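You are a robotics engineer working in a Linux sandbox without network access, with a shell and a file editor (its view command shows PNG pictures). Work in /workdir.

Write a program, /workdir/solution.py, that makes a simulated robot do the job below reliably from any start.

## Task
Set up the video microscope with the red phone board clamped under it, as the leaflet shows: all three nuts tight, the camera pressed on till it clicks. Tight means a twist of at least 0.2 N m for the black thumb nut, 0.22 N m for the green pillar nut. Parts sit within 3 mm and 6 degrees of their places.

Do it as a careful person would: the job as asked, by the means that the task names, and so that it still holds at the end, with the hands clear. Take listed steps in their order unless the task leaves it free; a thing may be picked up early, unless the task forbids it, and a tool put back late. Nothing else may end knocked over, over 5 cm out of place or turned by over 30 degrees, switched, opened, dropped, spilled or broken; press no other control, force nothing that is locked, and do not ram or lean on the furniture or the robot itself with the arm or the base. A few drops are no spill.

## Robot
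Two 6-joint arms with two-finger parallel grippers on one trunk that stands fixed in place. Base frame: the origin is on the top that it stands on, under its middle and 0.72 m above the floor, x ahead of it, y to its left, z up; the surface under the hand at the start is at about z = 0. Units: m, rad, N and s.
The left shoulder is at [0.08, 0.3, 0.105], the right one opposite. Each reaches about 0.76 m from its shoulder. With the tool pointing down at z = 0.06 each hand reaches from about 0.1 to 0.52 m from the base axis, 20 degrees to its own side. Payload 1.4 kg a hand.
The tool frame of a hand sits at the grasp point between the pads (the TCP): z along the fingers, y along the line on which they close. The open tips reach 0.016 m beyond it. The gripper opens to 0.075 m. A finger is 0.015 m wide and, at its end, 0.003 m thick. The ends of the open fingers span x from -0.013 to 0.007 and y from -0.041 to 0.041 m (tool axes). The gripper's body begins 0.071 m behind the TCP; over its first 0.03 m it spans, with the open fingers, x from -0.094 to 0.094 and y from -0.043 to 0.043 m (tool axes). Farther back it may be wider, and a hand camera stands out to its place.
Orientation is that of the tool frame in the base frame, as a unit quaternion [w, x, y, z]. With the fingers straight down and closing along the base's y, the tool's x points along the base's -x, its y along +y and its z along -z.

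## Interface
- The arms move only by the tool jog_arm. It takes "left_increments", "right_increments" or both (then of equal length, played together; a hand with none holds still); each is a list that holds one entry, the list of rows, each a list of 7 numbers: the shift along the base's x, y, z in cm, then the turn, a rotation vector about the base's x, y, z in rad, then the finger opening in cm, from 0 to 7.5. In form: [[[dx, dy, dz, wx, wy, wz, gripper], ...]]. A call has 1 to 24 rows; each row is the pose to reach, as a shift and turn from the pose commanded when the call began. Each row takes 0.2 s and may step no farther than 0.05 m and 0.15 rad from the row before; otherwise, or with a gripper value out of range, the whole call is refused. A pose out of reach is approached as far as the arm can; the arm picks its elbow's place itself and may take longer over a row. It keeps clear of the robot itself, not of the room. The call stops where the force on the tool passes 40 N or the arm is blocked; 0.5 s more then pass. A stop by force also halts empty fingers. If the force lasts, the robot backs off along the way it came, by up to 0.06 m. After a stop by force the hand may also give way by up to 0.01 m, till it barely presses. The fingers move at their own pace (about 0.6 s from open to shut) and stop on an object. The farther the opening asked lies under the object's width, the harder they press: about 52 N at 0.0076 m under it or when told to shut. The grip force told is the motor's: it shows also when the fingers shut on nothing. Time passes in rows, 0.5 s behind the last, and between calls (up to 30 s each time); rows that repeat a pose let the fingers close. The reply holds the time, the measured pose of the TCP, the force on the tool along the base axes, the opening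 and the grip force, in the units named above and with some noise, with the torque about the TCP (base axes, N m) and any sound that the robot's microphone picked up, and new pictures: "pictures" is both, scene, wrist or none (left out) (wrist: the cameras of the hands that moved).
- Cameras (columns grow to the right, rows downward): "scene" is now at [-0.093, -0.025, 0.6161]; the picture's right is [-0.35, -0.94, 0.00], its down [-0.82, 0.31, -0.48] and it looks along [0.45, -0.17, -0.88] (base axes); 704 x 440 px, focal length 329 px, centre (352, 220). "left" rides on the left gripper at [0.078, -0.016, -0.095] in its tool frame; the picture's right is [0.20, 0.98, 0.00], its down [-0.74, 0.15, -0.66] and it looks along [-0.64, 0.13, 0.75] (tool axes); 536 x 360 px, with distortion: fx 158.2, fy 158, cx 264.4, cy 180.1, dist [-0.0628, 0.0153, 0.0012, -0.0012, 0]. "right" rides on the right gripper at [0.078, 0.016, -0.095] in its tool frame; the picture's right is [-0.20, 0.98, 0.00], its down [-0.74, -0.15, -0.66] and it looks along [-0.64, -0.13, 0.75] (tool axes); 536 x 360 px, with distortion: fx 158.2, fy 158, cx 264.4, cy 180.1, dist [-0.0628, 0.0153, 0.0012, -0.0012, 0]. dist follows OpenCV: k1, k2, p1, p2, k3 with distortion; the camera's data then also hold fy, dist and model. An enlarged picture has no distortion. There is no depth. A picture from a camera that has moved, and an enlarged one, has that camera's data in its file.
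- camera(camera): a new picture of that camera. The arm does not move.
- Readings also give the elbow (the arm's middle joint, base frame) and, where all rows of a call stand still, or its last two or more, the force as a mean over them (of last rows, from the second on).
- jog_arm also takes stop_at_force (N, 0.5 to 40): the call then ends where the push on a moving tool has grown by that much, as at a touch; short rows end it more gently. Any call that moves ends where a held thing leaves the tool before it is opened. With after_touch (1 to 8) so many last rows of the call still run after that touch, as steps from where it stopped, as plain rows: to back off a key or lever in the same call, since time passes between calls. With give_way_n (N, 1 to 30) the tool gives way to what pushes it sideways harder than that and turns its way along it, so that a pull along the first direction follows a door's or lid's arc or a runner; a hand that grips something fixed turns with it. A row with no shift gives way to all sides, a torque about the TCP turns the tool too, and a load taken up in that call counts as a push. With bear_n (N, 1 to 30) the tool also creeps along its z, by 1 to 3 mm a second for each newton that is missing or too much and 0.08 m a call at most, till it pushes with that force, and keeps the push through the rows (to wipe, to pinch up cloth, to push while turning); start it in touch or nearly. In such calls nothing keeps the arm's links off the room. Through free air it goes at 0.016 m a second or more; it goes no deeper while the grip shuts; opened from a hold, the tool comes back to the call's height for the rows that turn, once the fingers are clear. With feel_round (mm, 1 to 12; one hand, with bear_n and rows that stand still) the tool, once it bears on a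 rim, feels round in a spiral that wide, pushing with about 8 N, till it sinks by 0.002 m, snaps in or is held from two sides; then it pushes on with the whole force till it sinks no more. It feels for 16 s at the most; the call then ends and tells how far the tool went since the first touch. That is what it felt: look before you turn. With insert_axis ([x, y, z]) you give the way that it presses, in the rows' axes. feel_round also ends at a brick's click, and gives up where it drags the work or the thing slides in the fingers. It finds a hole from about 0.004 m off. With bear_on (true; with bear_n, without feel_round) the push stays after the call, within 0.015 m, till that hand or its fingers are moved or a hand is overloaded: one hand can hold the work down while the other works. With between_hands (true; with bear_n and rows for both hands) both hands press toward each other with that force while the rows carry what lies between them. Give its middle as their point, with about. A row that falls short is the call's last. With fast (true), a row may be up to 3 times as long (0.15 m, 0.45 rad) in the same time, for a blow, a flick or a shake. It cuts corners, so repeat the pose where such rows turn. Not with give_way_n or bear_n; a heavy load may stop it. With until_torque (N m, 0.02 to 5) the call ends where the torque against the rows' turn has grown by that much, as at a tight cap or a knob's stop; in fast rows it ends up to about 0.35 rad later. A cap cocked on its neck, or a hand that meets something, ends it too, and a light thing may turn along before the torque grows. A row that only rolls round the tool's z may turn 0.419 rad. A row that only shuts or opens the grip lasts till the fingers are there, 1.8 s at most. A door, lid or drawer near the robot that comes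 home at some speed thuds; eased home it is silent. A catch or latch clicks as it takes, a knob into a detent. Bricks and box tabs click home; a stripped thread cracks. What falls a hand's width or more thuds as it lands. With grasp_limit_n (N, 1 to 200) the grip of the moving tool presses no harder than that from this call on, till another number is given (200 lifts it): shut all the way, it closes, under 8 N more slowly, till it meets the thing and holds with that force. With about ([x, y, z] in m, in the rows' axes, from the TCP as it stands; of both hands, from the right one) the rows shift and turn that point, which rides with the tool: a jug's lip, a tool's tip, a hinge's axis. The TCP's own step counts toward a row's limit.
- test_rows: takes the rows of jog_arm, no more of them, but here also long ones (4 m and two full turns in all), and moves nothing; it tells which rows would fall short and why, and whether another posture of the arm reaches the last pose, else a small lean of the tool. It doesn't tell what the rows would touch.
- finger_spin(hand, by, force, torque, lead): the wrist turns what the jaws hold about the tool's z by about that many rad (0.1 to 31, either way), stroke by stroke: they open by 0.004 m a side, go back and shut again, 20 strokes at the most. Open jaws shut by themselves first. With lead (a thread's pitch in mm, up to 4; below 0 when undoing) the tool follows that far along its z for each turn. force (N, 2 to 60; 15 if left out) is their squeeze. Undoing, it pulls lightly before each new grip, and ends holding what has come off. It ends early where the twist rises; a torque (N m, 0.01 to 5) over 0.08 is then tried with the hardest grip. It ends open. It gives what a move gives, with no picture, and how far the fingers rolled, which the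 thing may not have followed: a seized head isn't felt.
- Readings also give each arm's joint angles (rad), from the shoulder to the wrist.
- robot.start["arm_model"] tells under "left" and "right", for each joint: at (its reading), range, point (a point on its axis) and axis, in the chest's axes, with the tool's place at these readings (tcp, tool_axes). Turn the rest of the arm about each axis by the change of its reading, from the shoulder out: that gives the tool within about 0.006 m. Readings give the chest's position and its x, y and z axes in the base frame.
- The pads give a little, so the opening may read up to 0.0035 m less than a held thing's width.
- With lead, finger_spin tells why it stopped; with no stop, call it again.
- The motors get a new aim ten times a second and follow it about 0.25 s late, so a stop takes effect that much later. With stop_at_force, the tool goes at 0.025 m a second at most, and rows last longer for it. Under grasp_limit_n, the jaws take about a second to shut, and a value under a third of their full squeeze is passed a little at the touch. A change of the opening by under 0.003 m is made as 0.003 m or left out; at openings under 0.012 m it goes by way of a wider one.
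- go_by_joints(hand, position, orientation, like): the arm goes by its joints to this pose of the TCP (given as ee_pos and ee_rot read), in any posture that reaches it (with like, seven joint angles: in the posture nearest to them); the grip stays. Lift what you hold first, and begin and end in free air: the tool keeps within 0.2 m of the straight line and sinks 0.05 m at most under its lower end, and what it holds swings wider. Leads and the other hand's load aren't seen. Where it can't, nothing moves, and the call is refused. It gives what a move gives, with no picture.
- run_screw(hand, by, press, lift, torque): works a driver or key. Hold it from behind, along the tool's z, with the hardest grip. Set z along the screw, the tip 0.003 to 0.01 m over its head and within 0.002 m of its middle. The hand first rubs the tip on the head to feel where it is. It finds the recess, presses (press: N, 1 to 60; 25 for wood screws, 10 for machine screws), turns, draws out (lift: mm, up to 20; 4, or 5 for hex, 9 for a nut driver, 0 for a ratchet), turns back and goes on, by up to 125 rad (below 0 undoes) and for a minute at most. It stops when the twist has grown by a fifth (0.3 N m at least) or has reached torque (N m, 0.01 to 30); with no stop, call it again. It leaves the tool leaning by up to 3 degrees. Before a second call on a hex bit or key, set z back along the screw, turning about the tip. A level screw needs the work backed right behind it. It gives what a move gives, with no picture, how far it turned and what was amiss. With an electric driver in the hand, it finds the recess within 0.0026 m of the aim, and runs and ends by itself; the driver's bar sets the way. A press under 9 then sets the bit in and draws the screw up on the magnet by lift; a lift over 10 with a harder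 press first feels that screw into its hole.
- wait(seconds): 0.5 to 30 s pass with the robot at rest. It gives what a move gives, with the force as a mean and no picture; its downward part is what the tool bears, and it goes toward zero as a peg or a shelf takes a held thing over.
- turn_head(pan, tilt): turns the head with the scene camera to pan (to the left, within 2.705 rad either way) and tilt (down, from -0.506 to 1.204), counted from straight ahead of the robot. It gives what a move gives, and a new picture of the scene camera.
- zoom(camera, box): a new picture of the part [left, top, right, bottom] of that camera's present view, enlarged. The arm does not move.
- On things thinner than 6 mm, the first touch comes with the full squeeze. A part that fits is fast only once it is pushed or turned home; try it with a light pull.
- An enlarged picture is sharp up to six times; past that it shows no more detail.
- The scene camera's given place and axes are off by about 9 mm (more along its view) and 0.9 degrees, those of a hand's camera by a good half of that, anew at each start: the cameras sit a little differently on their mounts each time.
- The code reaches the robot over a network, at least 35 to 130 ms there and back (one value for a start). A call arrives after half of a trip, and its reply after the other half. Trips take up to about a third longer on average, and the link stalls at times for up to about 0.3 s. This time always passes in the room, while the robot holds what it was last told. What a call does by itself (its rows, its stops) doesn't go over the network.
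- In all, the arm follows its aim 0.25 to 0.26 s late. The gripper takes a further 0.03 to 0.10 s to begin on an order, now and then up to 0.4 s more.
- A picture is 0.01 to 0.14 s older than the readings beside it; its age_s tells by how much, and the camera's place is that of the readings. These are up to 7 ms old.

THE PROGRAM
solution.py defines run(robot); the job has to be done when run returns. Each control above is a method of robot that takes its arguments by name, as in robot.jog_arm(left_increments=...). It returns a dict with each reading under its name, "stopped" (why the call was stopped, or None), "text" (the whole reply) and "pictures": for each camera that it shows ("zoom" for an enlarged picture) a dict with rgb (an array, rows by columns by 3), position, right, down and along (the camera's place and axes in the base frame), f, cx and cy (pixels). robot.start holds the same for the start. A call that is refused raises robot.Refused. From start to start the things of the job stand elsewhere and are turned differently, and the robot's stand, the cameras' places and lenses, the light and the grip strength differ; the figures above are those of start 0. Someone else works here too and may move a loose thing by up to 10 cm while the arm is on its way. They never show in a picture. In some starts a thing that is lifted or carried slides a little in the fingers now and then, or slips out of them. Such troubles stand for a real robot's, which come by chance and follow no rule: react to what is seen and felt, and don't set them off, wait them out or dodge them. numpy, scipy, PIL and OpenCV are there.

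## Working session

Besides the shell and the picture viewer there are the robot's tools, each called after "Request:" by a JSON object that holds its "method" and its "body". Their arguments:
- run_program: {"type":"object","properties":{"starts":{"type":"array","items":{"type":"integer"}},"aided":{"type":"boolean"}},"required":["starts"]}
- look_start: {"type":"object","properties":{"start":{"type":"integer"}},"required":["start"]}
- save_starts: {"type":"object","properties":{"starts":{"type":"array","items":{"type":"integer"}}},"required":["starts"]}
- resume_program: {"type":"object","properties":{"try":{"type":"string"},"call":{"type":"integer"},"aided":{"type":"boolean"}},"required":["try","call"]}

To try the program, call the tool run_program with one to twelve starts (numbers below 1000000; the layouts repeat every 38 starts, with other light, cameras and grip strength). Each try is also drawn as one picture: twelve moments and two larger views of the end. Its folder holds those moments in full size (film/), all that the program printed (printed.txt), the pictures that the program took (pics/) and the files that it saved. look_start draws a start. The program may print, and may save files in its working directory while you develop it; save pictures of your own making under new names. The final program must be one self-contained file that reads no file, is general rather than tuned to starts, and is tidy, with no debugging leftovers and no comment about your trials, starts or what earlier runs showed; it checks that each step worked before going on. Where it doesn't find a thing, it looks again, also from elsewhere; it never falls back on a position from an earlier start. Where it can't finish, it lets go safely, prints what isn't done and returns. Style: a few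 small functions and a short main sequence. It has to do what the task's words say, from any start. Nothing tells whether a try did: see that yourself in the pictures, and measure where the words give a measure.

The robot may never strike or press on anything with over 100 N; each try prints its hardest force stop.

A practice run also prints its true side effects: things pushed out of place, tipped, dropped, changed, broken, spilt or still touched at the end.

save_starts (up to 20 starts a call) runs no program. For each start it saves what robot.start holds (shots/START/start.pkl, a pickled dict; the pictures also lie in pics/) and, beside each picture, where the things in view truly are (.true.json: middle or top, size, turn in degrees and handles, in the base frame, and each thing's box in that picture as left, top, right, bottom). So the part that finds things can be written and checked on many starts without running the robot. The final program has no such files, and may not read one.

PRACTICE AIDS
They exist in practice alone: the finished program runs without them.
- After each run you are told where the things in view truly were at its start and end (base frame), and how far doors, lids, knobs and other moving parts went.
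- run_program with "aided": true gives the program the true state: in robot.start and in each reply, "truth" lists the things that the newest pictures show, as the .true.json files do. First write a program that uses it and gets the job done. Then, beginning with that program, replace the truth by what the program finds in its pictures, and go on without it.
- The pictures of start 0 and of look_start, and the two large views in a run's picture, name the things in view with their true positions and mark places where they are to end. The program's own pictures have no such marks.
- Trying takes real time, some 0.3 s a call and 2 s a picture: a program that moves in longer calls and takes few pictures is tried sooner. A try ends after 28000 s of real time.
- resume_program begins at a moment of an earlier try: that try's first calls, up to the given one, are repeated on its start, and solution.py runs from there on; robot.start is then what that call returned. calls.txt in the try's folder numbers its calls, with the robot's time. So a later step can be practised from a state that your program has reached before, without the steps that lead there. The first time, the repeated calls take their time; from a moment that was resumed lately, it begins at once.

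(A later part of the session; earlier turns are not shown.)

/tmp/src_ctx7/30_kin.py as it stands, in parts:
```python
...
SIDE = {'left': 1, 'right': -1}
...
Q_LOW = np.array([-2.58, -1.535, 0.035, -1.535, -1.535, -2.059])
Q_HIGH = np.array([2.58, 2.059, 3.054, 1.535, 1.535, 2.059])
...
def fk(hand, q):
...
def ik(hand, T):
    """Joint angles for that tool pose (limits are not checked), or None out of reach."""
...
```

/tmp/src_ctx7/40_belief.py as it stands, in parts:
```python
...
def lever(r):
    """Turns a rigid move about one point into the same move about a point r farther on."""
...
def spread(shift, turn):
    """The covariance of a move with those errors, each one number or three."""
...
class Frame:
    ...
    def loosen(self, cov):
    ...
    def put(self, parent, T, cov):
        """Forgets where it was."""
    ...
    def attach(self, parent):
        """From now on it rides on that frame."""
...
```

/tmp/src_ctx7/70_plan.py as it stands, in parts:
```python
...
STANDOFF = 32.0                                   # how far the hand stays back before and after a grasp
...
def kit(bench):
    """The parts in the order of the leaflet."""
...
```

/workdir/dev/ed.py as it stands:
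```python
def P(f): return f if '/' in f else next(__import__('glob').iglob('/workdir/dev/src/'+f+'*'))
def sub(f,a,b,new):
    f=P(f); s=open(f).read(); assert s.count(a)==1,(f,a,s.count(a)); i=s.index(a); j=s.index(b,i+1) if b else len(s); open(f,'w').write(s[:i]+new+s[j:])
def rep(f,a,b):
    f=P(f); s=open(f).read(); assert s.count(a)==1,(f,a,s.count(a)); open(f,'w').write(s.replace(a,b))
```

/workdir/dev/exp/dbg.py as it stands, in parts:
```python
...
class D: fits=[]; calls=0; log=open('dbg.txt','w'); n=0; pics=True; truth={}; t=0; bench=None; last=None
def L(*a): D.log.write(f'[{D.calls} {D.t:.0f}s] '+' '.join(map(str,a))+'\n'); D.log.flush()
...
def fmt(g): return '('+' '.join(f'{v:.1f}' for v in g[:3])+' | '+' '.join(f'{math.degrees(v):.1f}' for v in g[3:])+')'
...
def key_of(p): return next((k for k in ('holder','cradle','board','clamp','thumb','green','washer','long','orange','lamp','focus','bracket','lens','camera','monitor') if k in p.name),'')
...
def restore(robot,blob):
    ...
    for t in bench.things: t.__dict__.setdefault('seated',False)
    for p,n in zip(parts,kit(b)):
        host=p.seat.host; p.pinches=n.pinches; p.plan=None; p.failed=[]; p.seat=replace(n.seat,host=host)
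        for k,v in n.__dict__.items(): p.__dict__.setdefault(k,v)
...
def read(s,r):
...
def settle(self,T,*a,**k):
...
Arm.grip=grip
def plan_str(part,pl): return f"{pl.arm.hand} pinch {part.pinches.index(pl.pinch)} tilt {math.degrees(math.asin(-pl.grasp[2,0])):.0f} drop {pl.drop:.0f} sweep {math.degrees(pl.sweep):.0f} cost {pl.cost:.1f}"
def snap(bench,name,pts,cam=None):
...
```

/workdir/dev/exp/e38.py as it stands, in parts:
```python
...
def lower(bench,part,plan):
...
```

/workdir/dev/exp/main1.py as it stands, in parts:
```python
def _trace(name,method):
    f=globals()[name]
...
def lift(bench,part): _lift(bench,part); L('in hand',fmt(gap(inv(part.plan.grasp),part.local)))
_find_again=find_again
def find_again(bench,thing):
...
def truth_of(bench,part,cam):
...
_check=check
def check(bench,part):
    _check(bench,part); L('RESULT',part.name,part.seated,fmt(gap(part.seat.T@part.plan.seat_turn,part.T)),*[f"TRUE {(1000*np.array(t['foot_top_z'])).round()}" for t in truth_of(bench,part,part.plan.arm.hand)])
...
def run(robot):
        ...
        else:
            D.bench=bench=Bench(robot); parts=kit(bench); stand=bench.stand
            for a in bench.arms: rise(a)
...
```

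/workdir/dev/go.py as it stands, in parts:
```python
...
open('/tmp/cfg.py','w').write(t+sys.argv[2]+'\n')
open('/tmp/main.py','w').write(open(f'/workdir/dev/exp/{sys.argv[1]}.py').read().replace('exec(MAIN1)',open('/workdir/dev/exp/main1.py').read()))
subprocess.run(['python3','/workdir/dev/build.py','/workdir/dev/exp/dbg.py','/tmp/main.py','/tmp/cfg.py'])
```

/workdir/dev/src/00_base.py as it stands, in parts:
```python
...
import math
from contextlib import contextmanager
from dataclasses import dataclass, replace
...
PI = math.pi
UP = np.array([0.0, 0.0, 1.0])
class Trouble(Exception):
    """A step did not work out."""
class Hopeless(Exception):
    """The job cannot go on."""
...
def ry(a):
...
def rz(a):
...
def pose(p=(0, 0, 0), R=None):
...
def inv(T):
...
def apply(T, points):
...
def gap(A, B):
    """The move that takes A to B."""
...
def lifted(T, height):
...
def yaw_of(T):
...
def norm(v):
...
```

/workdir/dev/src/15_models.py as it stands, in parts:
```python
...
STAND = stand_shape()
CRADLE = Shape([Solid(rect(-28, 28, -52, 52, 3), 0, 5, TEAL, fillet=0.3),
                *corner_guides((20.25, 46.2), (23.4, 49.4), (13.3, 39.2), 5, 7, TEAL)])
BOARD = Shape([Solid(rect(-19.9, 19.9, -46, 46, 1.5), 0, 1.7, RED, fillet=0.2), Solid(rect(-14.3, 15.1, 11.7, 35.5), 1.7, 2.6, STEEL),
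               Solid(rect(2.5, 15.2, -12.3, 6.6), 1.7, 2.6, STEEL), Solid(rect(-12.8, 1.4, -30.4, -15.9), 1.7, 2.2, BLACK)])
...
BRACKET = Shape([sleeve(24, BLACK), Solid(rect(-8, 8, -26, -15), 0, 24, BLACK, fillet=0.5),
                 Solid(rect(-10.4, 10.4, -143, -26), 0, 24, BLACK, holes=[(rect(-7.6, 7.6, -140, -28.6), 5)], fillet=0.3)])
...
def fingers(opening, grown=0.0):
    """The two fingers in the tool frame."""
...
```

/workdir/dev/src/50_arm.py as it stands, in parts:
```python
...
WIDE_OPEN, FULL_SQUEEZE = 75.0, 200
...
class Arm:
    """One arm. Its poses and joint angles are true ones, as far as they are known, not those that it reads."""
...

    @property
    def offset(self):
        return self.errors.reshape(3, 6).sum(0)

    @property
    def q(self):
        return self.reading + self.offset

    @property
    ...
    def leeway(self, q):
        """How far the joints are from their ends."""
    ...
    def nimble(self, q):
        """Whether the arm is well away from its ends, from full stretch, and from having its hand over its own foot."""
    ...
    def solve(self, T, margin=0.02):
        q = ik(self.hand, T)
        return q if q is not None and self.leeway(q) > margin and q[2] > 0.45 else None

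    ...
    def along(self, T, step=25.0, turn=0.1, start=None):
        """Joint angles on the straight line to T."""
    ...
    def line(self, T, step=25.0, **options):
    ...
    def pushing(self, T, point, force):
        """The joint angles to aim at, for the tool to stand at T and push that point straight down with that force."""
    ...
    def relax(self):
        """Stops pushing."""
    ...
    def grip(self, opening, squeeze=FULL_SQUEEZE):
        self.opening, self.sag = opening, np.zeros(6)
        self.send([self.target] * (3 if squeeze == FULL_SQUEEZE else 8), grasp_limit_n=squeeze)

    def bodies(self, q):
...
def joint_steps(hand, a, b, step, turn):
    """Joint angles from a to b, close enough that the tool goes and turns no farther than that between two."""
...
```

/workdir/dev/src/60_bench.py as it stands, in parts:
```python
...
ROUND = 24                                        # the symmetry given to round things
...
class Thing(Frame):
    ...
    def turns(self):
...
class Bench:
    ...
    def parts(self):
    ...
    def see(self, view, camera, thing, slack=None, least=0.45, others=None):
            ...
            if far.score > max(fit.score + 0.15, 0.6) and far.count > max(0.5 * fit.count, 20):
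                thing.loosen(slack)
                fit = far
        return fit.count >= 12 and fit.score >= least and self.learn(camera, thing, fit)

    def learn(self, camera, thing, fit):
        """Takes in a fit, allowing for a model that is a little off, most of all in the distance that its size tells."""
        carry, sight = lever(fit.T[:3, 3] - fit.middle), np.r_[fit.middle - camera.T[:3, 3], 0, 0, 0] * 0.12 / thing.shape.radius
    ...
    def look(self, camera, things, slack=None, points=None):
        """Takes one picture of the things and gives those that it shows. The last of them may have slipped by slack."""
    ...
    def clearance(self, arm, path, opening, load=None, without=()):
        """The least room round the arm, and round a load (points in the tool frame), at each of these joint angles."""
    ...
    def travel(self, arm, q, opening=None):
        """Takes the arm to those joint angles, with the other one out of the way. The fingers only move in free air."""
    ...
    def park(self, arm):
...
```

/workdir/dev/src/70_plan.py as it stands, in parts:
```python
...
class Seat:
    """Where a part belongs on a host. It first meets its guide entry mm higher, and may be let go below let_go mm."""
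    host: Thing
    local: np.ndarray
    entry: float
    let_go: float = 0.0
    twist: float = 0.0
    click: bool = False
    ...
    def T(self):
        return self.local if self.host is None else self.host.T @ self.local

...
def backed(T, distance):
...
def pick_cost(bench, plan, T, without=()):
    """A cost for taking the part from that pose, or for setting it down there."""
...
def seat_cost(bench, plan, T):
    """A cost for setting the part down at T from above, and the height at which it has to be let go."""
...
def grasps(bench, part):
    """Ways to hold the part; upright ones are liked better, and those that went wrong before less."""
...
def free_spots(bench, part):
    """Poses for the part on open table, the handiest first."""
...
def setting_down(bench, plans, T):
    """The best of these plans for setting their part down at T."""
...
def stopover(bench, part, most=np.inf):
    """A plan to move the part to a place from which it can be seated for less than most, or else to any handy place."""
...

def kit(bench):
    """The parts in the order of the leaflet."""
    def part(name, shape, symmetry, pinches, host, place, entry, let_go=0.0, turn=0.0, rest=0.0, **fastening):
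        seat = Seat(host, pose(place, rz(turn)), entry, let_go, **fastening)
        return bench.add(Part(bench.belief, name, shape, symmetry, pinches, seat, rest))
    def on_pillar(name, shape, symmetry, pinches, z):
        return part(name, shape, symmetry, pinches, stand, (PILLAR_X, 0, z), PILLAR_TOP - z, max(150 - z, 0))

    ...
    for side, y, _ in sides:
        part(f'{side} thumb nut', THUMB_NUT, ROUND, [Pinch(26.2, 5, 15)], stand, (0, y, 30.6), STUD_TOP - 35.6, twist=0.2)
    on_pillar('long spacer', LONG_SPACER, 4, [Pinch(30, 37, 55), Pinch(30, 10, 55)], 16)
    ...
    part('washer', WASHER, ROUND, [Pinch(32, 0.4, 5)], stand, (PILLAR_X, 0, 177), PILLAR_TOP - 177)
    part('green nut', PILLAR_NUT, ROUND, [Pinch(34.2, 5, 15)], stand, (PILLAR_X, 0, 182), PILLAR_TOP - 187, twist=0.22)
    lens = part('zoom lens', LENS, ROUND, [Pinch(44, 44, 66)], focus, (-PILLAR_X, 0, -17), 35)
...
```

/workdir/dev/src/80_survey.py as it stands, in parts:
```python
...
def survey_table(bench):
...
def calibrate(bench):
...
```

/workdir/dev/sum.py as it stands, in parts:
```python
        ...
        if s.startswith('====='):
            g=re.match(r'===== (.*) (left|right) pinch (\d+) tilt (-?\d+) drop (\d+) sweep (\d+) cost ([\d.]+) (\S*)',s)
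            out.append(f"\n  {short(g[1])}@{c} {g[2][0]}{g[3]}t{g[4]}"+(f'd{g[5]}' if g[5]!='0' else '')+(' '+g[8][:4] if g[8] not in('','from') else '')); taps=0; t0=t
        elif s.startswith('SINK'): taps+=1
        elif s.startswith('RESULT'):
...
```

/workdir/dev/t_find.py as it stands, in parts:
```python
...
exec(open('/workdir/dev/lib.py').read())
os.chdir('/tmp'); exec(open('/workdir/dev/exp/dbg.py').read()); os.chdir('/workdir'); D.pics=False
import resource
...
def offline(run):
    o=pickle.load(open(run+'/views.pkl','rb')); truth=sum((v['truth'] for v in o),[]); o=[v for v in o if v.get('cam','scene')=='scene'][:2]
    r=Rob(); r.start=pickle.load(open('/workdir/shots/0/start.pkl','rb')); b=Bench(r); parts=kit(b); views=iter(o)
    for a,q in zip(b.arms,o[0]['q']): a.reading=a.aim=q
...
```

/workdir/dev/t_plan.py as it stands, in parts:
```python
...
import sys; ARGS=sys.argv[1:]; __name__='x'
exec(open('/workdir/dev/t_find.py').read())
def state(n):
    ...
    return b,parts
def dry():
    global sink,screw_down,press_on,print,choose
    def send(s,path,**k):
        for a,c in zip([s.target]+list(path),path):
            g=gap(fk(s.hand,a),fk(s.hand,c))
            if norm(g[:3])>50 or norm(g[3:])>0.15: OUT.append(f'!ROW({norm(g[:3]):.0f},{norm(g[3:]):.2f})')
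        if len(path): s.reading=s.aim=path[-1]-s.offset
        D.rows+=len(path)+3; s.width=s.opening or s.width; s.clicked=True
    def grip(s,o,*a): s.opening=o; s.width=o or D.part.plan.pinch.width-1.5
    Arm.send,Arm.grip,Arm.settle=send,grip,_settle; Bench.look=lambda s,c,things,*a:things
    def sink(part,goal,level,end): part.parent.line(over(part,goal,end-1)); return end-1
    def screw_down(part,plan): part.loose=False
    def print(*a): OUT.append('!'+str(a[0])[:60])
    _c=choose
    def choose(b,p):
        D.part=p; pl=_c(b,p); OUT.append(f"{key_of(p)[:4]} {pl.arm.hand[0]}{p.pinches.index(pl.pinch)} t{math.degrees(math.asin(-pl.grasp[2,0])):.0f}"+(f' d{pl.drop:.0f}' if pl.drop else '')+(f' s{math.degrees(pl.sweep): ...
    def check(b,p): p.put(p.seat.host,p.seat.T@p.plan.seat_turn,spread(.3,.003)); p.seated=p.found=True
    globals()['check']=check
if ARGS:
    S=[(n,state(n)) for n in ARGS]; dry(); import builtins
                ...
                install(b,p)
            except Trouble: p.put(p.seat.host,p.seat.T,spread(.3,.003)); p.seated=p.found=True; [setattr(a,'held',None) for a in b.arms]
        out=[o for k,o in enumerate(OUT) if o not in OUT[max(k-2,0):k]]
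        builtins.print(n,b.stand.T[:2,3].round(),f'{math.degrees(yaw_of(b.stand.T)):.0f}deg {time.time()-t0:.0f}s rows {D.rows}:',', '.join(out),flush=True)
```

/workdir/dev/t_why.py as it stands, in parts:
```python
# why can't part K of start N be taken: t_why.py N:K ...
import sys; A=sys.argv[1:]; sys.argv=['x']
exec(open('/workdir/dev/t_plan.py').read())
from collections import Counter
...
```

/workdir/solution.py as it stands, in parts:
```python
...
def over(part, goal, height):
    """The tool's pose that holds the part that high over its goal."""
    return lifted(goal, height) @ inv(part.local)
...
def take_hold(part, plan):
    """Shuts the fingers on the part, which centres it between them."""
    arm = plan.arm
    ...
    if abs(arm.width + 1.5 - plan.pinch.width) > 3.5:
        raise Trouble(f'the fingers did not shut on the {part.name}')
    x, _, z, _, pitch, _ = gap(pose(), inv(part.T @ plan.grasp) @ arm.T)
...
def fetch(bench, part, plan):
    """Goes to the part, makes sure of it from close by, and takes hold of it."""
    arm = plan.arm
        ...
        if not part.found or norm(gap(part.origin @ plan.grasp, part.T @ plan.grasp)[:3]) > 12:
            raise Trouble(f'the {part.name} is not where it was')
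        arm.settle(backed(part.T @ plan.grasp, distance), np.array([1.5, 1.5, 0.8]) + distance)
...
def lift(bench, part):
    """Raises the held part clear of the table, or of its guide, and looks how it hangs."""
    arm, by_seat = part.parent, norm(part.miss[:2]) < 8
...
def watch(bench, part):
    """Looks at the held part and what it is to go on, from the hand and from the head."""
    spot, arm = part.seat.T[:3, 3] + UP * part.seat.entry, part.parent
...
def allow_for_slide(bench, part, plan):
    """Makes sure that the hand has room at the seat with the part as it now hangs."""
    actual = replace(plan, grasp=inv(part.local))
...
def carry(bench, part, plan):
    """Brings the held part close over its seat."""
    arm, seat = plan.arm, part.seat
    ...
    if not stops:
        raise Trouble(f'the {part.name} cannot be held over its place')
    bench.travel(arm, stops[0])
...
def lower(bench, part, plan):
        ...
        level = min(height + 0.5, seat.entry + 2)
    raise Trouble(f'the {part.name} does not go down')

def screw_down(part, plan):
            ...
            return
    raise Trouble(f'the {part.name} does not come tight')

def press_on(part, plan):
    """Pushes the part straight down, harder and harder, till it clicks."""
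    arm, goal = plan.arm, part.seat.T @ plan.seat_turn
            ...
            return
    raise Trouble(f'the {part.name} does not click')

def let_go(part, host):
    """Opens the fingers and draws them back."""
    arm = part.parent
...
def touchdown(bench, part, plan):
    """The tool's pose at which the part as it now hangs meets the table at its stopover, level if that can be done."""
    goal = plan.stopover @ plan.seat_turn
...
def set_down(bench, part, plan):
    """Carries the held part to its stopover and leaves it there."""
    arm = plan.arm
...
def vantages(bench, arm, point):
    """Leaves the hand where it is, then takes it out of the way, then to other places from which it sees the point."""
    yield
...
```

```bash
cd /workdir; export OMP_NUM_THREADS=1; cat > dev/src/85_skills.py <<'EOF'
# ---------------------------------------------------------------- picking and placing

THREAD = 6.5                                      # how high over its seat a nut meets the thread
NUDGED = spread((12, 12, 0.3), (0.003, 0.003, 0.2))


def in_hand(part, slide, across=0.4):
    """The doubt about a held part that may have slid that far between the fingers, mostly downward."""
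    carry, down = lever(part.local[:3, 3]), np.r_[part.parent.T[2, :3] * (slide, 0, slide), 0, 0, 0]
    return carry @ (spread((across * slide, 0.1, across * slide), (0.004, 0.025 * slide, 0.004)) + np.outer(down, down)) @ carry.T


def over(part, goal, height):
    """The tool's pose that holds the part that high over its goal."""
    return lifted(goal, height) @ inv(part.local)


def look_at_held(bench, part, camera, marks=(), points=None):
    return bench.look(camera, [*marks, part], in_hand(part, 8.0, 0.6), points)


def take_hold(plan):
    """Shuts the fingers on the part, which centres it between them."""
    part, arm = plan.part, plan.arm
    arm.grip(0, plan.pinch.squeeze)
    if abs(arm.width + 1.5 - plan.pinch.width) > 3.5 + 10 * abs(plan.skew):
        raise Trouble(f'the fingers did not shut on the {part.name}')
    x, _, z, _, pitch, _ = gap(pose(), inv(part.T @ plan.approach) @ arm.T)
    part.put(arm, arm.T @ inv(plan.grasp @ pose((x, 0, z), ry(pitch))), spread(0, 0))
    part.loosen(in_hand(part, 0.5, 1.2 + 15 * abs(plan.skew)))
    arm.held, arm.held_width, arm.clicked = part, arm.width, False


def fetch(bench, plan):
    """Goes to the part, makes sure of it from close by, and takes hold of it."""
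    part, arm = plan.part, plan.arm
    part.local = part.local @ plan.pick_turn
    part.origin = part.T
    bench.travel(arm, ik(arm.hand, backed(part.T @ plan.approach, STANDOFF)), plan.opening)
    for distance in (14, 0):
        part.loosen(spread((1, 1, 0), (0, 0, 0.02)))
        part.found = bool(bench.look(arm.camera, [part], NUDGED))
        if not part.found or norm(gap(part.origin @ plan.grasp, part.T @ plan.grasp)[:3]) > 12:
            raise Trouble(f'the {part.name} is not where it was')
        arm.settle(backed(part.T @ plan.approach, distance), np.array([1.5, 1.5, 0.8]) + distance)
    part.origin = part.T
    take_hold(plan)


def lift(bench, plan):
    """Raises the held part clear of the table, or of its guide, and looks how it hangs."""
    part, arm = plan.part, plan.arm
    rise = part.seat.entry + 14 - part.miss[2] if part.near_seat else STANDOFF + part.rest - part.T[2, 3]
    while rise > 0 and arm.solve(lifted(arm.aimed, rise)) is None:
        rise -= 2
    arm.line(lifted(arm.aimed, max(rise, 0)), 8.0)
    part.loosen(in_hand(part, 0.6))
    for camera in (arm.camera, bench.head):
        look_at_held(bench, part, camera)


def watch(bench, plan):
    """Looks at the held part and what it is to go on, from the hand and from the head."""
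    part, arm, stand = plan.part, plan.arm, bench.stand
    stand.loosen(spread((0.1, 0.1, 0), (0, 0, 0.001)))
    if not (bench.look(arm.camera, [stand], NUDGED / 4) or bench.look(bench.head, [stand], NUDGED)):
        stand.found = False
        raise Trouble('the stand is not where it was')
    spot = part.seat.T[:3, 3] + UP * part.seat.entry
    marks = [t for t in bench.things if t is stand or t.seated and t.shape.distance(apply(inv(t.T), spot[None]))[0] < 45]
    near = np.r_[part.corners, spot + np.array([(x, y, -min(spot[2] - 10, 45)) for x in (-20, 20) for y in (-20, 20)])]
    part.loosen(in_hand(part, 0.5))
    for camera in (arm.camera, bench.head):
        look_at_held(bench, part, camera, marks, near)


def allow_for_slide(bench, plan):
    """Makes sure that the hand has room at the seat with the part as it now hangs."""
    actual = replace(plan, grasp=inv(plan.part.local))
    if norm(gap(plan.grasp, actual.grasp) * (1, 1, 1, 50, 50, 50)) > 6:
        cost, plan.drop = seat_cost(bench, actual, plan.goal)
        if cost == np.inf:
            raise Trouble(f'the {plan.part.name} has slid too far in the fingers')


def carry(bench, plan):
    """Brings the held part close over its seat."""
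    part, arm, entry = plan.part, plan.arm, plan.part.seat.entry
    allow_for_slide(bench, plan)
    stops = [ik(arm.hand, over(part, plan.goal, entry + rise)) for rise in (26, 20, 14, 8)]
    stops = [q for q in stops if q is not None and arm.nimble(q)]
    if not stops:
        raise Trouble(f'the {part.name} cannot be held over its place')
    bench.travel(arm, stops[0])
    watch(bench, plan)
    allow_for_slide(bench, plan)
    arm.settle(over(part, plan.goal, entry + 6), 1.5)
    watch(bench, plan)


def wiggle(bench, plan, T, size, depth, hopping=False):
    """Rubs the held part round about the tool pose T, pressing lightly so that it drops into its guide, and lets it sink."""
    arm, axis, path = plan.arm, pose(apply(T, plan.part.local[:3, 3])), []
    way, twist = bench.chance.uniform(0, 2 * PI), (0.015 if size > 2 else 0.04) * (plan.part.symmetry < ROUND)
    for k in range(18):
        reach = size * math.sin(1.26 * k) * (not hopping)
        shift = pose(reach * rz(way + 0.29 * k)[:, 0] - 1.5 * UP, rz(twist * math.sin(0.9 * k)))
        hop = hopping * size / 400 * bench.chance.choice((-1, 1), 6) * bench.chance.uniform(0.6, 1.3, 6)
        path.append(arm.pushing(axis @ shift @ inv(axis) @ T, axis[:3, 3], 0.7) + hop)
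    arm.send(arm.along(T, 2.5) + path + arm.along(lifted(T, -depth), 1.6, start=lifted(T, -3)))


def resting_height(plan):
    """How high over its seat the part is when the hand can take it no lower."""
    part, seat = plan.part, plan.part.seat
    tips = apply(inv(part.local), fingers(round(plan.arm.width)).corners)[:, 2].min()
    return THREAD if seat.twist else 3.0 if seat.click else max(plan.drop, -tips)


def enter(bench, plan):
    """Gets the part into its guide. Where it catches, it is raised and tried again close by."""
    part, arm, level = plan.part, plan.arm, plan.part.seat.snug
    for attempt in range(20):
        goal = pose(0.6 * math.sqrt(attempt) * rz(2.4 * attempt)[:, 0]) @ plan.goal
        arm.settle(over(part, goal, level + 4), np.array([1.2, 1.2, 2.0]))
        end = min(resting_height(plan), level)
        wiggle(bench, plan, over(part, goal, level), 4.0, min(7, level - end + 4), (attempt + (part.symmetry == ROUND)) % 2)
        if part.miss[2] < max(level - 3.2, end + 1.5 + attempt / 20):
            return
        arm.line(lifted(arm.T, level + 6 - part.miss[2]), 4.0)
        if part.seat.twist and part.miss[2] < level - 1.5:
            return arm.relax()
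        if attempt % 3 == 1:
            watch(bench, plan)
    raise Trouble(f'the {part.name} does not go onto its guide')


def slide(bench, plan):
    """Follows the guide down. Where the part sticks, it is rocked and held more loosely."""
    part, arm, stuck = plan.part, plan.arm, 0
    while (way := part.miss[2] - resting_height(plan)) > 1.8 and stuck < 4:
        before = part.miss[2]
        arm.line(lifted(arm.T, -min(way + 3, 10)), 2.0)
        if before - part.miss[2] < min(way - 1.8, 4):
            stuck += 1
            if part.seat.let_go and part.symmetry > 1:
                arm.grip(0, 4)
            wiggle(bench, plan, arm.T, 1.0, 4)
    if way > max(part.seat.let_go - plan.drop, 4):
        raise Trouble(f'the {part.name} does not go down')
    plan.drop = max(part.miss[2], 0) * bool(part.seat.let_go)


def screw_down(plan):
    """Turns a nut clockwise, stroke by stroke, till three strokes running have ended against its twist."""
    part, arm, goal, tight = plan.part, plan.arm, plan.goal, 0
    shares = np.linspace(0, 1, int(plan.sweep / 0.13) + 2)
    arc = [ik(arm.hand, lifted(goal, 0.5 - 2 * share) @ pose(R=rz(-plan.sweep * share)) @ plan.grasp) for share in shares]
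    for _ in range(int(2.5 * THREAD * 2 * PI / plan.sweep)):
        arm.opening = plan.pinch.width + 9
        reached = np.argmin([norm(q - arm.q) for q in arc])
        arm.send([arm.target, *joint_steps(arm.hand, arm.q, arc[reached], 10.0, 0.1)[1:-1], *arc[reached::-1]])
        arm.opening = 0
        try:
            arm.send([arm.target, *arc[1:]], until_torque=part.seat.twist + 0.1)
            tight = 0
        except Stopped as stop:
            tight = tight + 1 if 'torque' in str(stop) else 0
        part.put(arm, lifted(goal, THREAD / 2), spread(1.0, 0.01))
        if tight == 3:
            part.loose = False
            return
    raise Trouble(f'the {part.name} does not come tight')


def press_on(plan):
    """Pushes the part straight down, harder and harder, till it clicks."""
    part, arm = plan.part, plan.arm
    for force in range(4, 39, 2):
        T = over(part, plan.goal, part.miss[2])
        arm.send(joint_steps(arm.hand, arm.target, arm.pushing(T, part.middle, force), 8.0, 0.05)[1:])
        if arm.clicked:
            return
    raise Trouble(f'the {part.name} does not click')


def let_go(plan, host):
    """Opens the fingers and draws them back."""
    part, arm = plan.part, plan.arm
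    arm.relax()
    arm.held = None
    part.attach(host)
    part.loose &= not (part.seat.click and arm.clicked)
    arm.grip(plan.pinch.width + 8)
    arm.line(backed(arm.aimed, STANDOFF), 8.0)


def touchdown(bench, plan):
    """The tool's pose at which the part as it now hangs meets the table at its stopover, level if that can be done."""
    part, goal = plan.part, plan.stopover @ plan.seat_turn
    level = pick_cost(bench, replace(plan, grasp=inv(part.local), skew=0), goal, [part]) < np.inf
    tool = goal @ (inv(part.local) if level else plan.grasp)
    return lifted(tool, goal[2, 3] - apply(tool @ part.local, part.shape.corners)[:, 2].min())


def set_down(bench, plan):
    """Carries the held part to its stopover and leaves it there."""
    part, arm = plan.part, plan.arm
    bench.travel(arm, ik(arm.hand, lifted(touchdown(bench, plan), STANDOFF)))
    look_at_held(bench, part, arm.camera)
    tool = touchdown(bench, plan)
    arm.settle(lifted(tool, 6), 2.5)
    arm.line(lifted(tool, -4), 2.0)
    part.rest = plan.stopover[2, 3]
    let_go(plan, None)
    part.put(None, pose((*part.T[:2, 3], part.rest), rz(yaw_of(part.T))), spread((2, 2, 0.1), (0.001, 0.001, 0.04)))


def vantages(bench, arm, point):
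    """Leaves the hand where it is, then takes it out of the way, then to other places from which it sees the point."""
    yield
    bench.park(arm)
    yield
    for q in outlooks(bench, arm, point)[:9:4]:
        bench.travel(arm, q)
        yield


def check(bench, plan):
    """Looks whether the part sits on its seat, from elsewhere too if it does not show at once or seems to be off."""
    part, seat, doubts = plan.part, plan.part.seat, 0
    slack = spread((2, 2, 1 + max(plan.drop / 2, min(seat.entry, 25) / 3)), 0.05)
    for _ in vantages(bench, plan.arm, apply(plan.goal, part.shape.middle)):
        part.put(seat.host, plan.goal, spread((0.7, 0.7, 1.2), 0.02))
        part.found = any([part in bench.look(camera, [seat.host, part], slack) for camera in (plan.arm.camera, bench.head)])
        miss = gap(plan.goal, part.T)
        home = part.found and norm(miss[:3]) < 2.5 and norm(miss[3:]) < 0.08
        doubts += part.found and not home
        if home or doubts == 2:
            break
    part.loose |= bool(seat.twist) and not home
    part.seated = home and not part.loose


def tamp(bench, plan):
    """Rubs a flat part that rides on its guides into them, with the shut fingertips."""
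    part, arm = plan.part, plan.arm
    for _ in range(4):
        miss = gap(plan.goal, part.T)
        if not part.found or not 1 < norm(miss * (1.2, 1.2, 0.5, 30, 30, 50)) < 9:
            return
        touch = lifted(plan.grasp, plan.pinch.high + 0.8 - plan.pinch.low)
        bench.travel(arm, ik(arm.hand, backed(part.T @ touch, STANDOFF)), 0.0)
        bench.look(arm.camera, [bench.stand, part])
        arm.settle(lifted(part.T @ touch, 4), 1.5)
        arm.line(lifted(part.T @ touch, -3), 2.0)
        part.attach(arm)
        wiggle(bench, plan, lifted(plan.goal @ touch, -2), 4.5, 3)
        arm.line(lifted(arm.T, 6), 2.0)
        arm.line(backed(arm.aimed, STANDOFF), 8.0)
        check(bench, plan)
EOF
cat > dev/src/90_main.py <<'EOF'
# ---------------------------------------------------------------- the job

def deliver(bench, plan):
    """Brings the held part to its seat, fastens it and lets go."""
    part = plan.part
    if not (part.loose and part.engaged):
        lift(bench, plan)
        carry(bench, plan)
        enter(bench, plan)
        slide(bench, plan)
    if part.seat.twist:
        screw_down(plan)
    if part.seat.click:
        press_on(plan)
    let_go(plan, part.seat.host)
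    check(bench, plan)
    if part.shape in (CRADLE, BOARD):
        tamp(bench, plan)


def advance(bench, part):
    """Takes the part to its seat or, if it lies badly for that, it or another to a handier place."""
    for thing in (bench.stand, *bench.parts):
        if not thing.found and (thing.mapped or thing in (bench.stand, part) or part.shape is BRACKET):
            find_again(bench, thing)
    bench.plan = plan = choose(bench, part)
    fetch(bench, plan)
    if plan.stopover is None:
        deliver(bench, plan)
    else:
        lift(bench, plan)
        set_down(bench, plan)


def withdraw(bench, arm):
    """Raises an empty hand over the loose things, as far as there is room."""
    path, room = [], min(bench.clearance(arm, [arm.q], arm.width)[0], 10) - 1
    for rise in np.arange(10, 125 - arm.T[2, 3], 10):
        q = arm.solve(lifted(arm.aimed, rise))
        if q is None or bench.clearance(arm, [q], arm.width)[0] < room:
            break
        path.append(q)
    arm.send(path)


def recover(bench, plan):
    """Frees the hand after something went wrong."""
    part, arm = plan.part, plan.arm
    if arm.held and part.engaged and plan.stopover is None:
        plan.drop = max(part.miss[2], 0)
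        let_go(plan, part.seat.host)
        check(bench, plan)
    elif arm.held:
        lift(bench, plan)
        spots = [part.origin] if part.shape is BOARD else free_spots(bench, part)
        set_down(bench, min((setting_down(bench, [plan], T) for T in spots), key=lambda way: way.cost))
    else:
        if arm.width < plan.pinch.width + 6:
            arm.grip(plan.opening)
        if part.near_seat and plan.stopover is None:
            check(bench, plan)
        elif not part.found:
            withdraw(bench, arm)


def install(bench, part):
    """Brings one part to its seat, beginning anew whenever something goes wrong."""
    unfinished = None
    for _ in range(14):
        try:
            if unfinished:
                recover(bench, unfinished)
            bench.plan = unfinished = None
            if not part.seated:
                advance(bench, part)
        except Trouble as trouble:
            print(f'{trouble}; trying again')
            unfinished = bench.plan
            if unfinished:
                unfinished.part.failed.append(unfinished)
        if part.seated and not unfinished:
            return
    raise Hopeless(f'the {part.name} could not be put in its place')


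def finish(bench):
    """Lays down what is still held and takes both hands clear."""
    for arm in bench.arms:
        try:
            if arm.held:
                recover(bench, bench.plan)
            bench.park(arm)
        except Trouble as trouble:
            print(f'The {arm.hand} hand is not clear: {trouble}')


def run(robot):
    bench = Bench(robot)
    add_kit(bench)
    try:
        for arm in bench.arms:
            rise(arm)
        survey_table(bench)
        if not bench.stand.found:
            find_again(bench, bench.stand)
        calibrate(bench)
        for part in bench.parts:
            install(bench, part)
    except (Trouble, Hopeless) as trouble:
        print(f'Stopped: {trouble}. Not in place:', ', '.join(part.name for part in bench.parts if not part.seated))
    finish(bench)
EOF
python3 - <<'EOF'
exec(open('/workdir/dev/ed.py').read())
rep('70','def kit(bench):\n    """The parts in the order of the leaflet."""','def add_kit(bench):\n    """Enters the parts, in the order of the leaflet."""')
rep('70','''It first meets its guide entry mm higher, and may be let go below let_go mm."""''','''It meets its guide entry mm higher, fits it closely from snug mm, and may be let go below let_go mm."""''')
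rep('70','''    entry: float
    let_go''','''    entry: float
    snug: float
    let_go''')
rep('70','''host, place, entry, let_go=0.0, turn=0.0, rest=0.0, **fastening):
        seat = Seat(host, pose(place, rz(turn)), entry, let_go, **fastening)''','''host, place, entry, snug=None, turn=0.0, rest=0.0, **fastening):
        seat = Seat(host, pose(place, rz(turn)), entry, snug or entry, **fastening)''')
rep('70','PILLAR_TOP - z, max(150 - z, 0))','PILLAR_TOP - z, 173 - z, let_go=max(155 - z, 0))')
rep('70','STUD_TOP - 35.6, twist=0.2','13, twist=0.2')
rep('70','PILLAR_TOP - 187, twist','13, twist')
rep('70','''    @property
    def engaged(self):
        """Whether it is well on its guide."""
        return norm(self.miss[:2]) < 5 and -5 < self.miss[2] < self.seat.entry - 3''','''    @property
    def near_seat(self):
        return (self.seat.host.seated or self.seat.host.shape is STAND) and norm(self.miss[:2]) < 12 and self.miss[2] > -6

    @property
    def engaged(self):
        """Whether it is well on its guide."""
        return self.near_seat and norm(self.miss[:2]) < 5 and self.miss[2] < self.seat.snug - 3.2''')
rep('70','return self.local if self.host is None else self.host.T @ self.local','return self.host.T @ self.local')
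rep('50','''        self.opening, self.sag = opening, np.zeros(6)
        self.send([self.target] * (3 if squeeze == FULL_SQUEEZE else 8), grasp_limit_n=squeeze)''','''        self.opening, self.sag = opening, np.zeros(6)
        with suppress(Stopped):
            self.send([self.target] * (3 if squeeze == FULL_SQUEEZE else 8), grasp_limit_n=squeeze)''')
rep('00','import contextmanager','import contextmanager, suppress')
rep('60','''                thing.loosen(slack)
                fit = far
''','''                fit = far
        surprise = gap(thing.T, fit.T)
        if slack is not None and fit.score > 0.6 and surprise @ np.linalg.solve(doubt, surprise) > 16:
            thing.loosen(slack)
''')
rep('50','''        q = ik(self.hand, T)
        return q - force''','''        q = self.along(T, start=T)[0]
        return q - force''')
# dev tools
import re
for f in ('t_find.py','t_plan.py','t_why.py','exp/dbg.py','exp/main1.py','ck.py'):
    p='/workdir/dev/'+f; s=open(p).read(); s=s.replace('parts=kit(b)','add_kit(b); parts=b.parts').replace('parts=kit(bench)','add_kit(bench); parts=bench.parts'); open(p,'w').write(s)
rep('/workdir/dev/exp/dbg.py','''    for p,n in zip(parts,kit(b)):
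        host=p.seat.host; p.pinches=n.pinches; p.plan=None; p.failed=[]''','''    add_kit(b); bench.plan=None
    for a in bench.arms: a.foot=pose((60,300*SIDE[a.hand],0))
    for p,n in zip(parts,b.things[1:]):
        host=p.seat.host; p.pinches=n.pinches; p.failed=[]''')
rep('/workdir/dev/exp/dbg.py','''.asin(-pl.grasp[2,0])):.0f} drop''','''.asin(-pl.grasp[2,0])):.0f}{'s%.0f'%math.degrees(pl.skew) if pl.skew else ''} drop''')
sub('/workdir/dev/t_plan.py','def dry():','if ARGS:','''def dry():
    global screw_down,print,choose,check,tamp,wiggle
    def send(s,path,**k):
        for a,c in zip([s.target]+list(path),path):
            g=gap(fk(s.hand,a),fk(s.hand,c))
            if norm(g[:3])>50 or norm(g[3:])>0.15: OUT.append(f'!ROW({norm(g[:3]):.0f},{norm(g[3:]):.2f})')
        if len(path): s.reading=s.aim=path[-1]-s.offset
        D.rows+=len(path)+3; s.width=s.opening or s.width; s.clicked=True
    def grip(s,o,*a): s.opening=o; s.width=o or D.plan.pinch.width-1.5
    Arm.send,Arm.grip,Arm.settle=send,grip,_settle; Bench.look=lambda s,c,things,*a:things
    def screw_down(plan): plan.part.loose=False
    def print(*a): OUT.append('!'+str(a[0]).replace('; trying again','')[:60])
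    _c=choose
    def choose(b,p):
        t=time.time(); D.plan=pl=_c(b,p); t=time.time()-t; q=pl.part
        OUT.append(('' if q is p else '+')+f"{key_of(q)[:4]} {pl.arm.hand[0]}{q.pinches.index(pl.pinch)}t{math.degrees(math.asin(-pl.grasp[2,0])):.0f}"+(f'k{math.degrees(pl.skew):.0f}' if pl.skew else '')+(f'd{pl.drop:.0f}' if pl.drop else '')+(f's{math.degrees(pl.sweep):.0f}' if 0<pl.sweep<1.2 else '')+(f' c{pl.cost:.1f}' if pl.cost>2.2 else '')+(' VIA' if pl.stopover is not None else '')+(f' [{t:.0f}s]' if t>25 else '')); return pl
    def check(b,pl): p=pl.part; p.put(p.seat.host,pl.goal,spread(.3,.003)); p.seated=p.found=True
''')
rep('/workdir/dev/t_plan.py','''            except Trouble: p.put''','''            except (Trouble,Hopeless) as t: OUT.append('!!'+str(t)); p.put''')
rep('/workdir/dev/t_plan.py',"', '.join(out),flush","', '.join(o for o in out if os.environ.get('ALL') or re.search(r'[!+[]|VIA| c|k-?\\d|t-[3-9]|t70',o)),flush")
EOF
cat > /tmp/plans.sh <<'EOF'
#!/bin/bash
# plans.sh N... : dry runs, two at a time
cd /workdir; export OMP_NUM_THREADS=1
printf '%s\n' "$@" | xargs -P2 -I{} sh -c 'python3 dev/t_plan.py {} 2>&1 | tail -4 > /tmp/plan_{}.txt'
for n in "$@"; do cat /tmp/plan_$n.txt; done
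EOF
chmod +x /tmp/plans.sh; cp /tmp/plans.sh dev/plans.sh; dev/plans.sh 12 6
```

```text
12 [276.  16.] -0deg 85s rows 3764: crad l0t45 VIA, clam l0t30 VIA, focu r0t0 VIA, brac r1t0 VIA, moni l3t0 VIA
6 [276. -86.] 0deg 168s rows 3815: !there is no clear way for the arm, clam l0t50k14 c2.3 VIA, thum l0t-40 VIA, focu r0t0 VIA, brac r0t-30 c2.4, moni r0t50 VIA
```

```bash
cd /workdir; (dev/plans.sh 0 1 2 3 4 5 7 8 9 10 11 13 14 15 16 17 18 19 > /tmp/all.txt 2>&1 &); sleep 570; cat /tmp/all.txt
```

```text
(no output)
```

```bash
cd /workdir; python3 - <<'EOF'
exec(open('/workdir/dev/ed.py').read())
M='/workdir/dev/exp/main1.py'
sub(M,'def _trace(name,method):','_find_again=find_again','''def off(plan):
    part=plan.part; e=gap(plan.goal,part.T); return fmt(e)
def _trace(name,method):
    f=globals()[name]
    def g(*a,**k):
        plan=next(x for x in a if isinstance(x,Plan)); arm=plan.arm; _s=getattr(arm,method); n=D.calls
        def send(*b,**kk):
            try: _s(*b,**kk)
            finally:
                if name!='screw_down' or arm.opening==0: L(f'    {name}: off',off(plan),'aim',gap(arm.T,arm.aimed)[:3].round(1),'F',arm.force,'T',arm.torque if name!='slide' else '',f'w {arm.width:.1f}')
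        setattr(arm,method,send)
        try: r=f(*a,**k); L('  ',name.upper(),D.calls-n,f'drop {plan.drop:.0f}'); return r
        finally: delattr(arm,method)
    globals()[name]=g
_trace('slide','line'); _trace('screw_down','send'); _trace('press_on','send')
_wiggle=wiggle
def wiggle(bench,plan,T,size,depth,hopping=False):
    _wiggle(bench,plan,T,size,depth,hopping); L('WIGGLE' if size==4 else 'TAMP' if size>4 else 'ROCK',key_of(plan.part),'hop' if hopping else 'ros',off(plan),f'level {plan.part.seat.snug:.1f} rest {resting_height(plan):.1f} F',plan.arm.force)
_choose=choose
def choose(bench,part):
    t=time.process_time(); plan=_choose(bench,part); part=plan.part; L('=====',part.name,plan_str(part,plan),'' if plan.stopover is None else f'STOPOVER {plan.stopover[:2,3]}','from',part.T[:3,3].round(),f'cpu {time.process_time()-t:.0f}'); return plan
_lift=lift
def lift(bench,plan): _lift(bench,plan); L('in hand',fmt(gap(inv(plan.grasp),plan.part.local)))
''')
sub(M,'def check(bench,part):','def print(*a):','''def check(bench,plan):
    part=plan.part; _check(bench,plan); L('RESULT',part.name,part.seated,off(plan),*[f"TRUE {(1000*np.array(t['foot_top_z'])).round()}" for t in truth_of(bench,part,plan.arm.hand)])
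''')
rep(M,'''            except Trouble:
''','''            except Hopeless as t:
                L('TROUBLE',t)
''')
S='/workdir/dev/sum.py'
rep(S,r'tilt (-?\d+) drop',r'tilt (\S+) drop')
rep(S,"elif s.startswith('SINK'): taps+=1","elif s.startswith('WIGGLE'): taps+=1\n        elif s.startswith(('TAMP','ROCK')): out.append(s[:4].lower())\n        elif s.startswith('SLIDE') and float(s.split()[-1])>8: out.append('fell'+s.split()[-1])")
EOF
sleep 420; cat /tmp/all.txt; ls -la /tmp/plan_*
```

```text
0 [277. -86.] 0deg 67s rows 3412: brac r1t-20 VIA, wash r0t0 VIA
1 [ 276. -384.] -0deg 68s rows 2988: crad r0t20k14 VIA, !!no hand can reach the place of the monitor bracket, moni r0t0 VIA
2 [ 279. -135.] -0deg 76s rows 3251: boar l0t10k-14 c3.6, +moni r2t55 VIA, brac r0t-30 c2.4, moni l1t70
3 [276. -85.] 0deg 73s rows 3551: +came r0t10 VIA, thum l0t55 c2.7, focu r0t0 VIA, brac r0t-30 c2.3, wash r0t-30, moni r0t50 VIA
4 [ 278. -136.] 0deg 86s rows 3474: boar r0t-20k14 c3.8, +moni r3t40 VIA, oran l0t50k14 c3.2 VIA, brac r0t0 VIA, moni l1t70
5 [ 176. -184.] -0deg 65s rows 3513: thum r0t40 VIA, oran r0t-20 VIA, brac r0t0 VIA
7 [ 277. -184.] -0deg 64s rows 4206: brac r0t0 VIA, !!the monitor bracket could not be put in its place, wash r0t-30, moni l1t70
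8 [276. -85.] -0deg 61s rows 3435: clam l0t30 VIA, wash l0t30 VIA, gree r0t0 VIA
9 [279. -85.] -0deg 67s rows 3571: long l0t-10 VIA, oran r0t50k26 c3.7 VIA, brac r0t0 VIA
10 [276. -85.] 0deg 61s rows 3541: focu r0t10 VIA, +came r0t40 VIA, brac r0t-30 c2.4, moni r2t55 VIA
11 [276.  16.] -0deg 82s rows 3688: lamp l1t40k-14 c3.8 VIA, focu r0t0 VIA, brac r0t0 VIA, moni l3t0 VIA
13 [276. -84.] -0deg 49s rows 3301: lamp r0t0 VIA
14 [276. -85.] 0deg 54s rows 3333: clam l0t0 VIA, +gree r0t0 VIA
15 [278.  16.] -0deg 49s rows 3238: clam l0t30k-14 VIA, long l0t20 VIA
16 [276. 114.] 0deg 51s rows 3131: long l1t-40d60 c2.9, oran l0t10 VIA
17 [276. -85.] 0deg 52s rows 3309: lamp r0t30d48 c2.2, brac r0t0 VIA, moni r0t60 VIA
18 [279. -85.] -0deg 36s rows 3139: brac r0t0 VIA, moni l1t70
19 [277. 114.] 0deg 61s rows 3436: focu r0t0 VIA, brac r1t0 VIA, moni l3t0 VIA
-rw-r--r-- 1 agent agent  65 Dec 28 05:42 /tmp/plan_0.txt
-rw-r--r-- 1 agent agent 124 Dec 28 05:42 /tmp/plan_1.txt
-rw-r--r-- 1 agent agent 101 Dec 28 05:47 /tmp/plan_10.txt
-rw-r--r-- 1 agent agent 105 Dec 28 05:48 /tmp/plan_11.txt
-rw-r--r-- 1 agent agent 112 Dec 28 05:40 /tmp/plan_12.txt
-rw-r--r-- 1 agent agent  50 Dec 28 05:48 /tmp/plan_13.txt
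-rw-r--r-- 1 agent agent  65 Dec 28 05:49 /tmp/plan_14.txt
-rw-r--r-- 1 agent agent  71 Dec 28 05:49 /tmp/plan_15.txt
-rw-r--r-- 1 agent agent  71 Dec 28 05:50 /tmp/plan_16.txt
-rw-r--r-- 1 agent agent  85 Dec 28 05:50 /tmp/plan_17.txt
-rw-r--r-- 1 agent agent  62 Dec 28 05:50 /tmp/plan_18.txt
-rw-r--r-- 1 agent agent  79 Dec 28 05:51 /tmp/plan_19.txt
-rw-r--r-- 1 agent agent 104 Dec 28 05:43 /tmp/plan_2.txt
-rw-r--r-- 1 agent agent 129 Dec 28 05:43 /tmp/plan_3.txt
-rw-r--r-- 1 agent agent 124 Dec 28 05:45 /tmp/plan_4.txt
-rw-r--r-- 1 agent agent  84 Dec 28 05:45 /tmp/plan_5.txt
-rw-r--r-- 1 agent agent 160 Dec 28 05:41 /tmp/plan_6.txt
-rw-r--r-- 1 agent agent 129 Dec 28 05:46 /tmp/plan_7.txt
-rw-r--r-- 1 agent agent  81 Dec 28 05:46 /tmp/plan_8.txt
-rw-r--r-- 1 agent agent  90 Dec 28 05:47 /tmp/plan_9.txt
```

```bash
cd /workdir; export OMP_NUM_THREADS=1; cat > dev/t_seat.py <<'EOF'
# why can't part K of start N be seated: t_seat.py N:K ...
import sys; A=sys.argv[1:]; sys.argv=['x']
src=open('/workdir/dev/t_why.py').read(); exec(src[:src.index('ims=[]')].replace("A=sys.argv[1:]","_=0"))
for a in A:
    n,k=a.split(':'); b,parts=state(n); p=parts[int(k)]
    for q in parts[:int(k)]: q.put(q.seat.host,q.seat.T,spread(.3,.003)); q.seated=q.found=True
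    res=[]
    for pl in grasps(b,p):
        for turn in p.turns():
            tool=p.seat.T@turn@pl.grasp; path=[ik(pl.arm.hand,T) for T in (tool,backed(tool,32),lifted(tool,p.seat.entry),lifted(tool,p.seat.entry+14))]
            if any(q is None for q in path): continue
            lee=[pl.arm.leeway(q) for q in path]; q=path[int(np.argmin(lee))]
            if min(lee)>-0.25: res.append((min(lee),plan_str(p,pl)[:24],'side',np.sign(pl.grasp[1,0]*pl.grasp[2,2]+1e-9),'joint',int(np.minimum(q-Q_LOW,Q_HIGH-q).argmin()),'at',int(np.argmin(lee)),'q2 %.2f'%min(q[2] for q in path),'room %.1f'%b.clearance(pl.arm,path,pl.pinch.width+8,without=[p]).min(),blame(b,pl.arm,path,pl.pinch.width+8,[p])[::2]))
    print(a,p.T[:2,3].round(),round(math.degrees(yaw_of(p.T))))
    for r in sorted(res,key=lambda r:-r[0])[:12]: print('  %.2f'%r[0],*r[1:])
EOF
python3 dev/t_seat.py 1:10 7:10 7:15; ALL=1 python3 dev/t_plan.py 7 | cut -c200-900
```

```text
1:10 [ 114. -522.] 169
  0.05 right pinch 1 tilt -60 d side 1.0 joint 3 at 3 q2 1.70 room -10.9 ('focus', 'ball54')
  0.04 right pinch 1 tilt -50 d side 1.0 joint 3 at 3 q2 1.62 room -3.4 ('focus', 'ball64')
  0.01 right pinch 1 tilt -40 d side 1.0 joint 3 at 3 q2 1.53 room 0.5 ('stand', 'ball39')
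  -0.00 right pinch 1 tilt 55 dr side -1.0 joint 3 at 3 q2 1.42 room 2.1 ('stand', 'ball92')
  -0.01 right pinch 1 tilt 50 dr side -1.0 joint 3 at 3 q2 1.37 room 6.1 ('stand', 'ball48')
  -0.01 right pinch 1 tilt 60 dr side -1.0 joint 3 at 3 q2 1.46 room -0.2 ('stand', 'ball92')
  -0.02 right pinch 1 tilt 45 dr side -1.0 joint 3 at 3 q2 1.33 room 8.4 ('stand', 'ball48')
  -0.03 right pinch 1 tilt -30 d side 1.0 joint 3 at 3 q2 1.44 room 2.4 ('stand', 'ball39')
  -0.04 right pinch 1 tilt 40 dr side -1.0 joint 3 at 3 q2 1.28 room 10.4 ('stand', 'ball53')
  -0.09 right pinch 1 tilt 30 dr side -1.0 joint 3 at 3 q2 1.18 room 13.6 ('stand', 'ball48')
  -0.09 right pinch 1 tilt -20 d side 1.0 joint 3 at 3 q2 1.33 room 3.9 ('stand', 'ball39')
  -0.12 right pinch 0 tilt -40 d side 1.0 joint 3 at 3 q2 1.47 room 2.3 ('focus', 'ball6')
7:10 [ 110. -431.] 73
  0.88 left pinch 1 tilt 70 dro side -1.0 joint 4 at 1 q2 1.06 room 0.4 ('stand', 'ball88')
  0.84 left pinch 0 tilt 60 dro side -1.0 joint 3 at 3 q2 0.94 room 2.1 ('focus', 'ball11')
  0.82 left pinch 0 tilt 70 dro side -1.0 joint 4 at 1 q2 1.30 room 1.9 ('focus', 'ball11')
  0.60 left pinch 0 tilt 55 dro side -1.0 joint 3 at 3 q2 0.65 room 2.1 ('focus', 'ball11')
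  0.44 left pinch 1 tilt 60 dro side -1.0 joint 2 at 3 q2 0.48 room -0.2 ('stand', 'ball92')
  -0.01 right pinch 0 tilt -50 d side -1.0 joint 3 at 3 q2 1.60 room 1.9 ('focus', 'ball21')
  -0.02 right pinch 0 tilt -60 d side -1.0 joint 3 at 3 q2 1.67 room -0.8 ('focus', 'ball21')
  -0.02 right pinch 0 tilt -40 d side -1.0 joint 3 at 3 q2 1.52 room 2.3 ('focus', 'ball9')
  -0.06 right pinch 0 tilt -30 d side -1.0 joint 3 at 3 q2 1.42 room 2.2 ('focus', 'ball9')
  -0.06 right pinch 0 tilt 50 dr side 1.0 joint 3 at 3 q2 1.35 room 2.1 ('focus', 'ball8')
  -0.06 right pinch 0 tilt 45 dr side 1.0 joint 3 at 3 q2 1.31 room 2.1 ('focus', 'ball8')
  -0.06 right pinch 0 tilt 55 dr side 1.0 joint 3 at 3 q2 1.39 room 2.1 ('focus', 'ball8')
7:15 [ 598. -115.] 22
  0.88 left pinch 4 tilt 70 dro side -1.0 joint 4 at 1 q2 1.03 room 0.2 ('green', 'ball63')
  0.80 left pinch 1 tilt 70 dro side -1.0 joint 2 at 3 q2 0.84 room 22.3 ('green', 'ball28')
  0.72 left pinch 3 tilt 70 dro side -1.0 joint 2 at 3 q2 0.75 room -4.3 ('focus', 'ball104')
  0.32 left pinch 4 tilt 60 dro side -1.0 joint 2 at 3 q2 0.35 room 5.1 ('bracket', 'ball11')
  0.29 left pinch 0 tilt 70 dro side -1.0 joint 2 at 3 q2 0.32 room 5.7 ('bracket', 'ball104')
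  -0.17 right pinch 4 tilt -30 d side -1.0 joint 3 at 1 q2 1.37 room 5.2 ('bracket', 'ball9')
  -0.17 right pinch 4 tilt -20 d side -1.0 joint 3 at 1 q2 1.30 room 5.0 ('bracket', 'ball6')
  -0.18 right pinch 4 tilt -40 d side -1.0 joint 3 at 1 q2 1.44 room 1.8 ('bracket', 'ball94')
  -0.20 right pinch 4 tilt -10 d side -1.0 joint 3 at 3 q2 1.23 room 4.7 ('bracket', 'ball6')
  -0.21 right pinch 4 tilt 20 dr side 1.0 joint 3 at 3 q2 1.13 room 4.9 ('bracket', 'ball8')
  -0.21 right pinch 4 tilt 30 dr side 1.0 joint 3 at 1 q2 1.18 room 5.0 ('bracket', 'ball8')
  -0.21 right pinch 4 tilt -50 d side -1.0 joint 3 at 1 q2 1.50 room 0.6 ('bracket', 'ball59')
 could not be put in its place, wash r0t-30, gree r0t40, lens r0t45, came r0t40, moni l1t70
```

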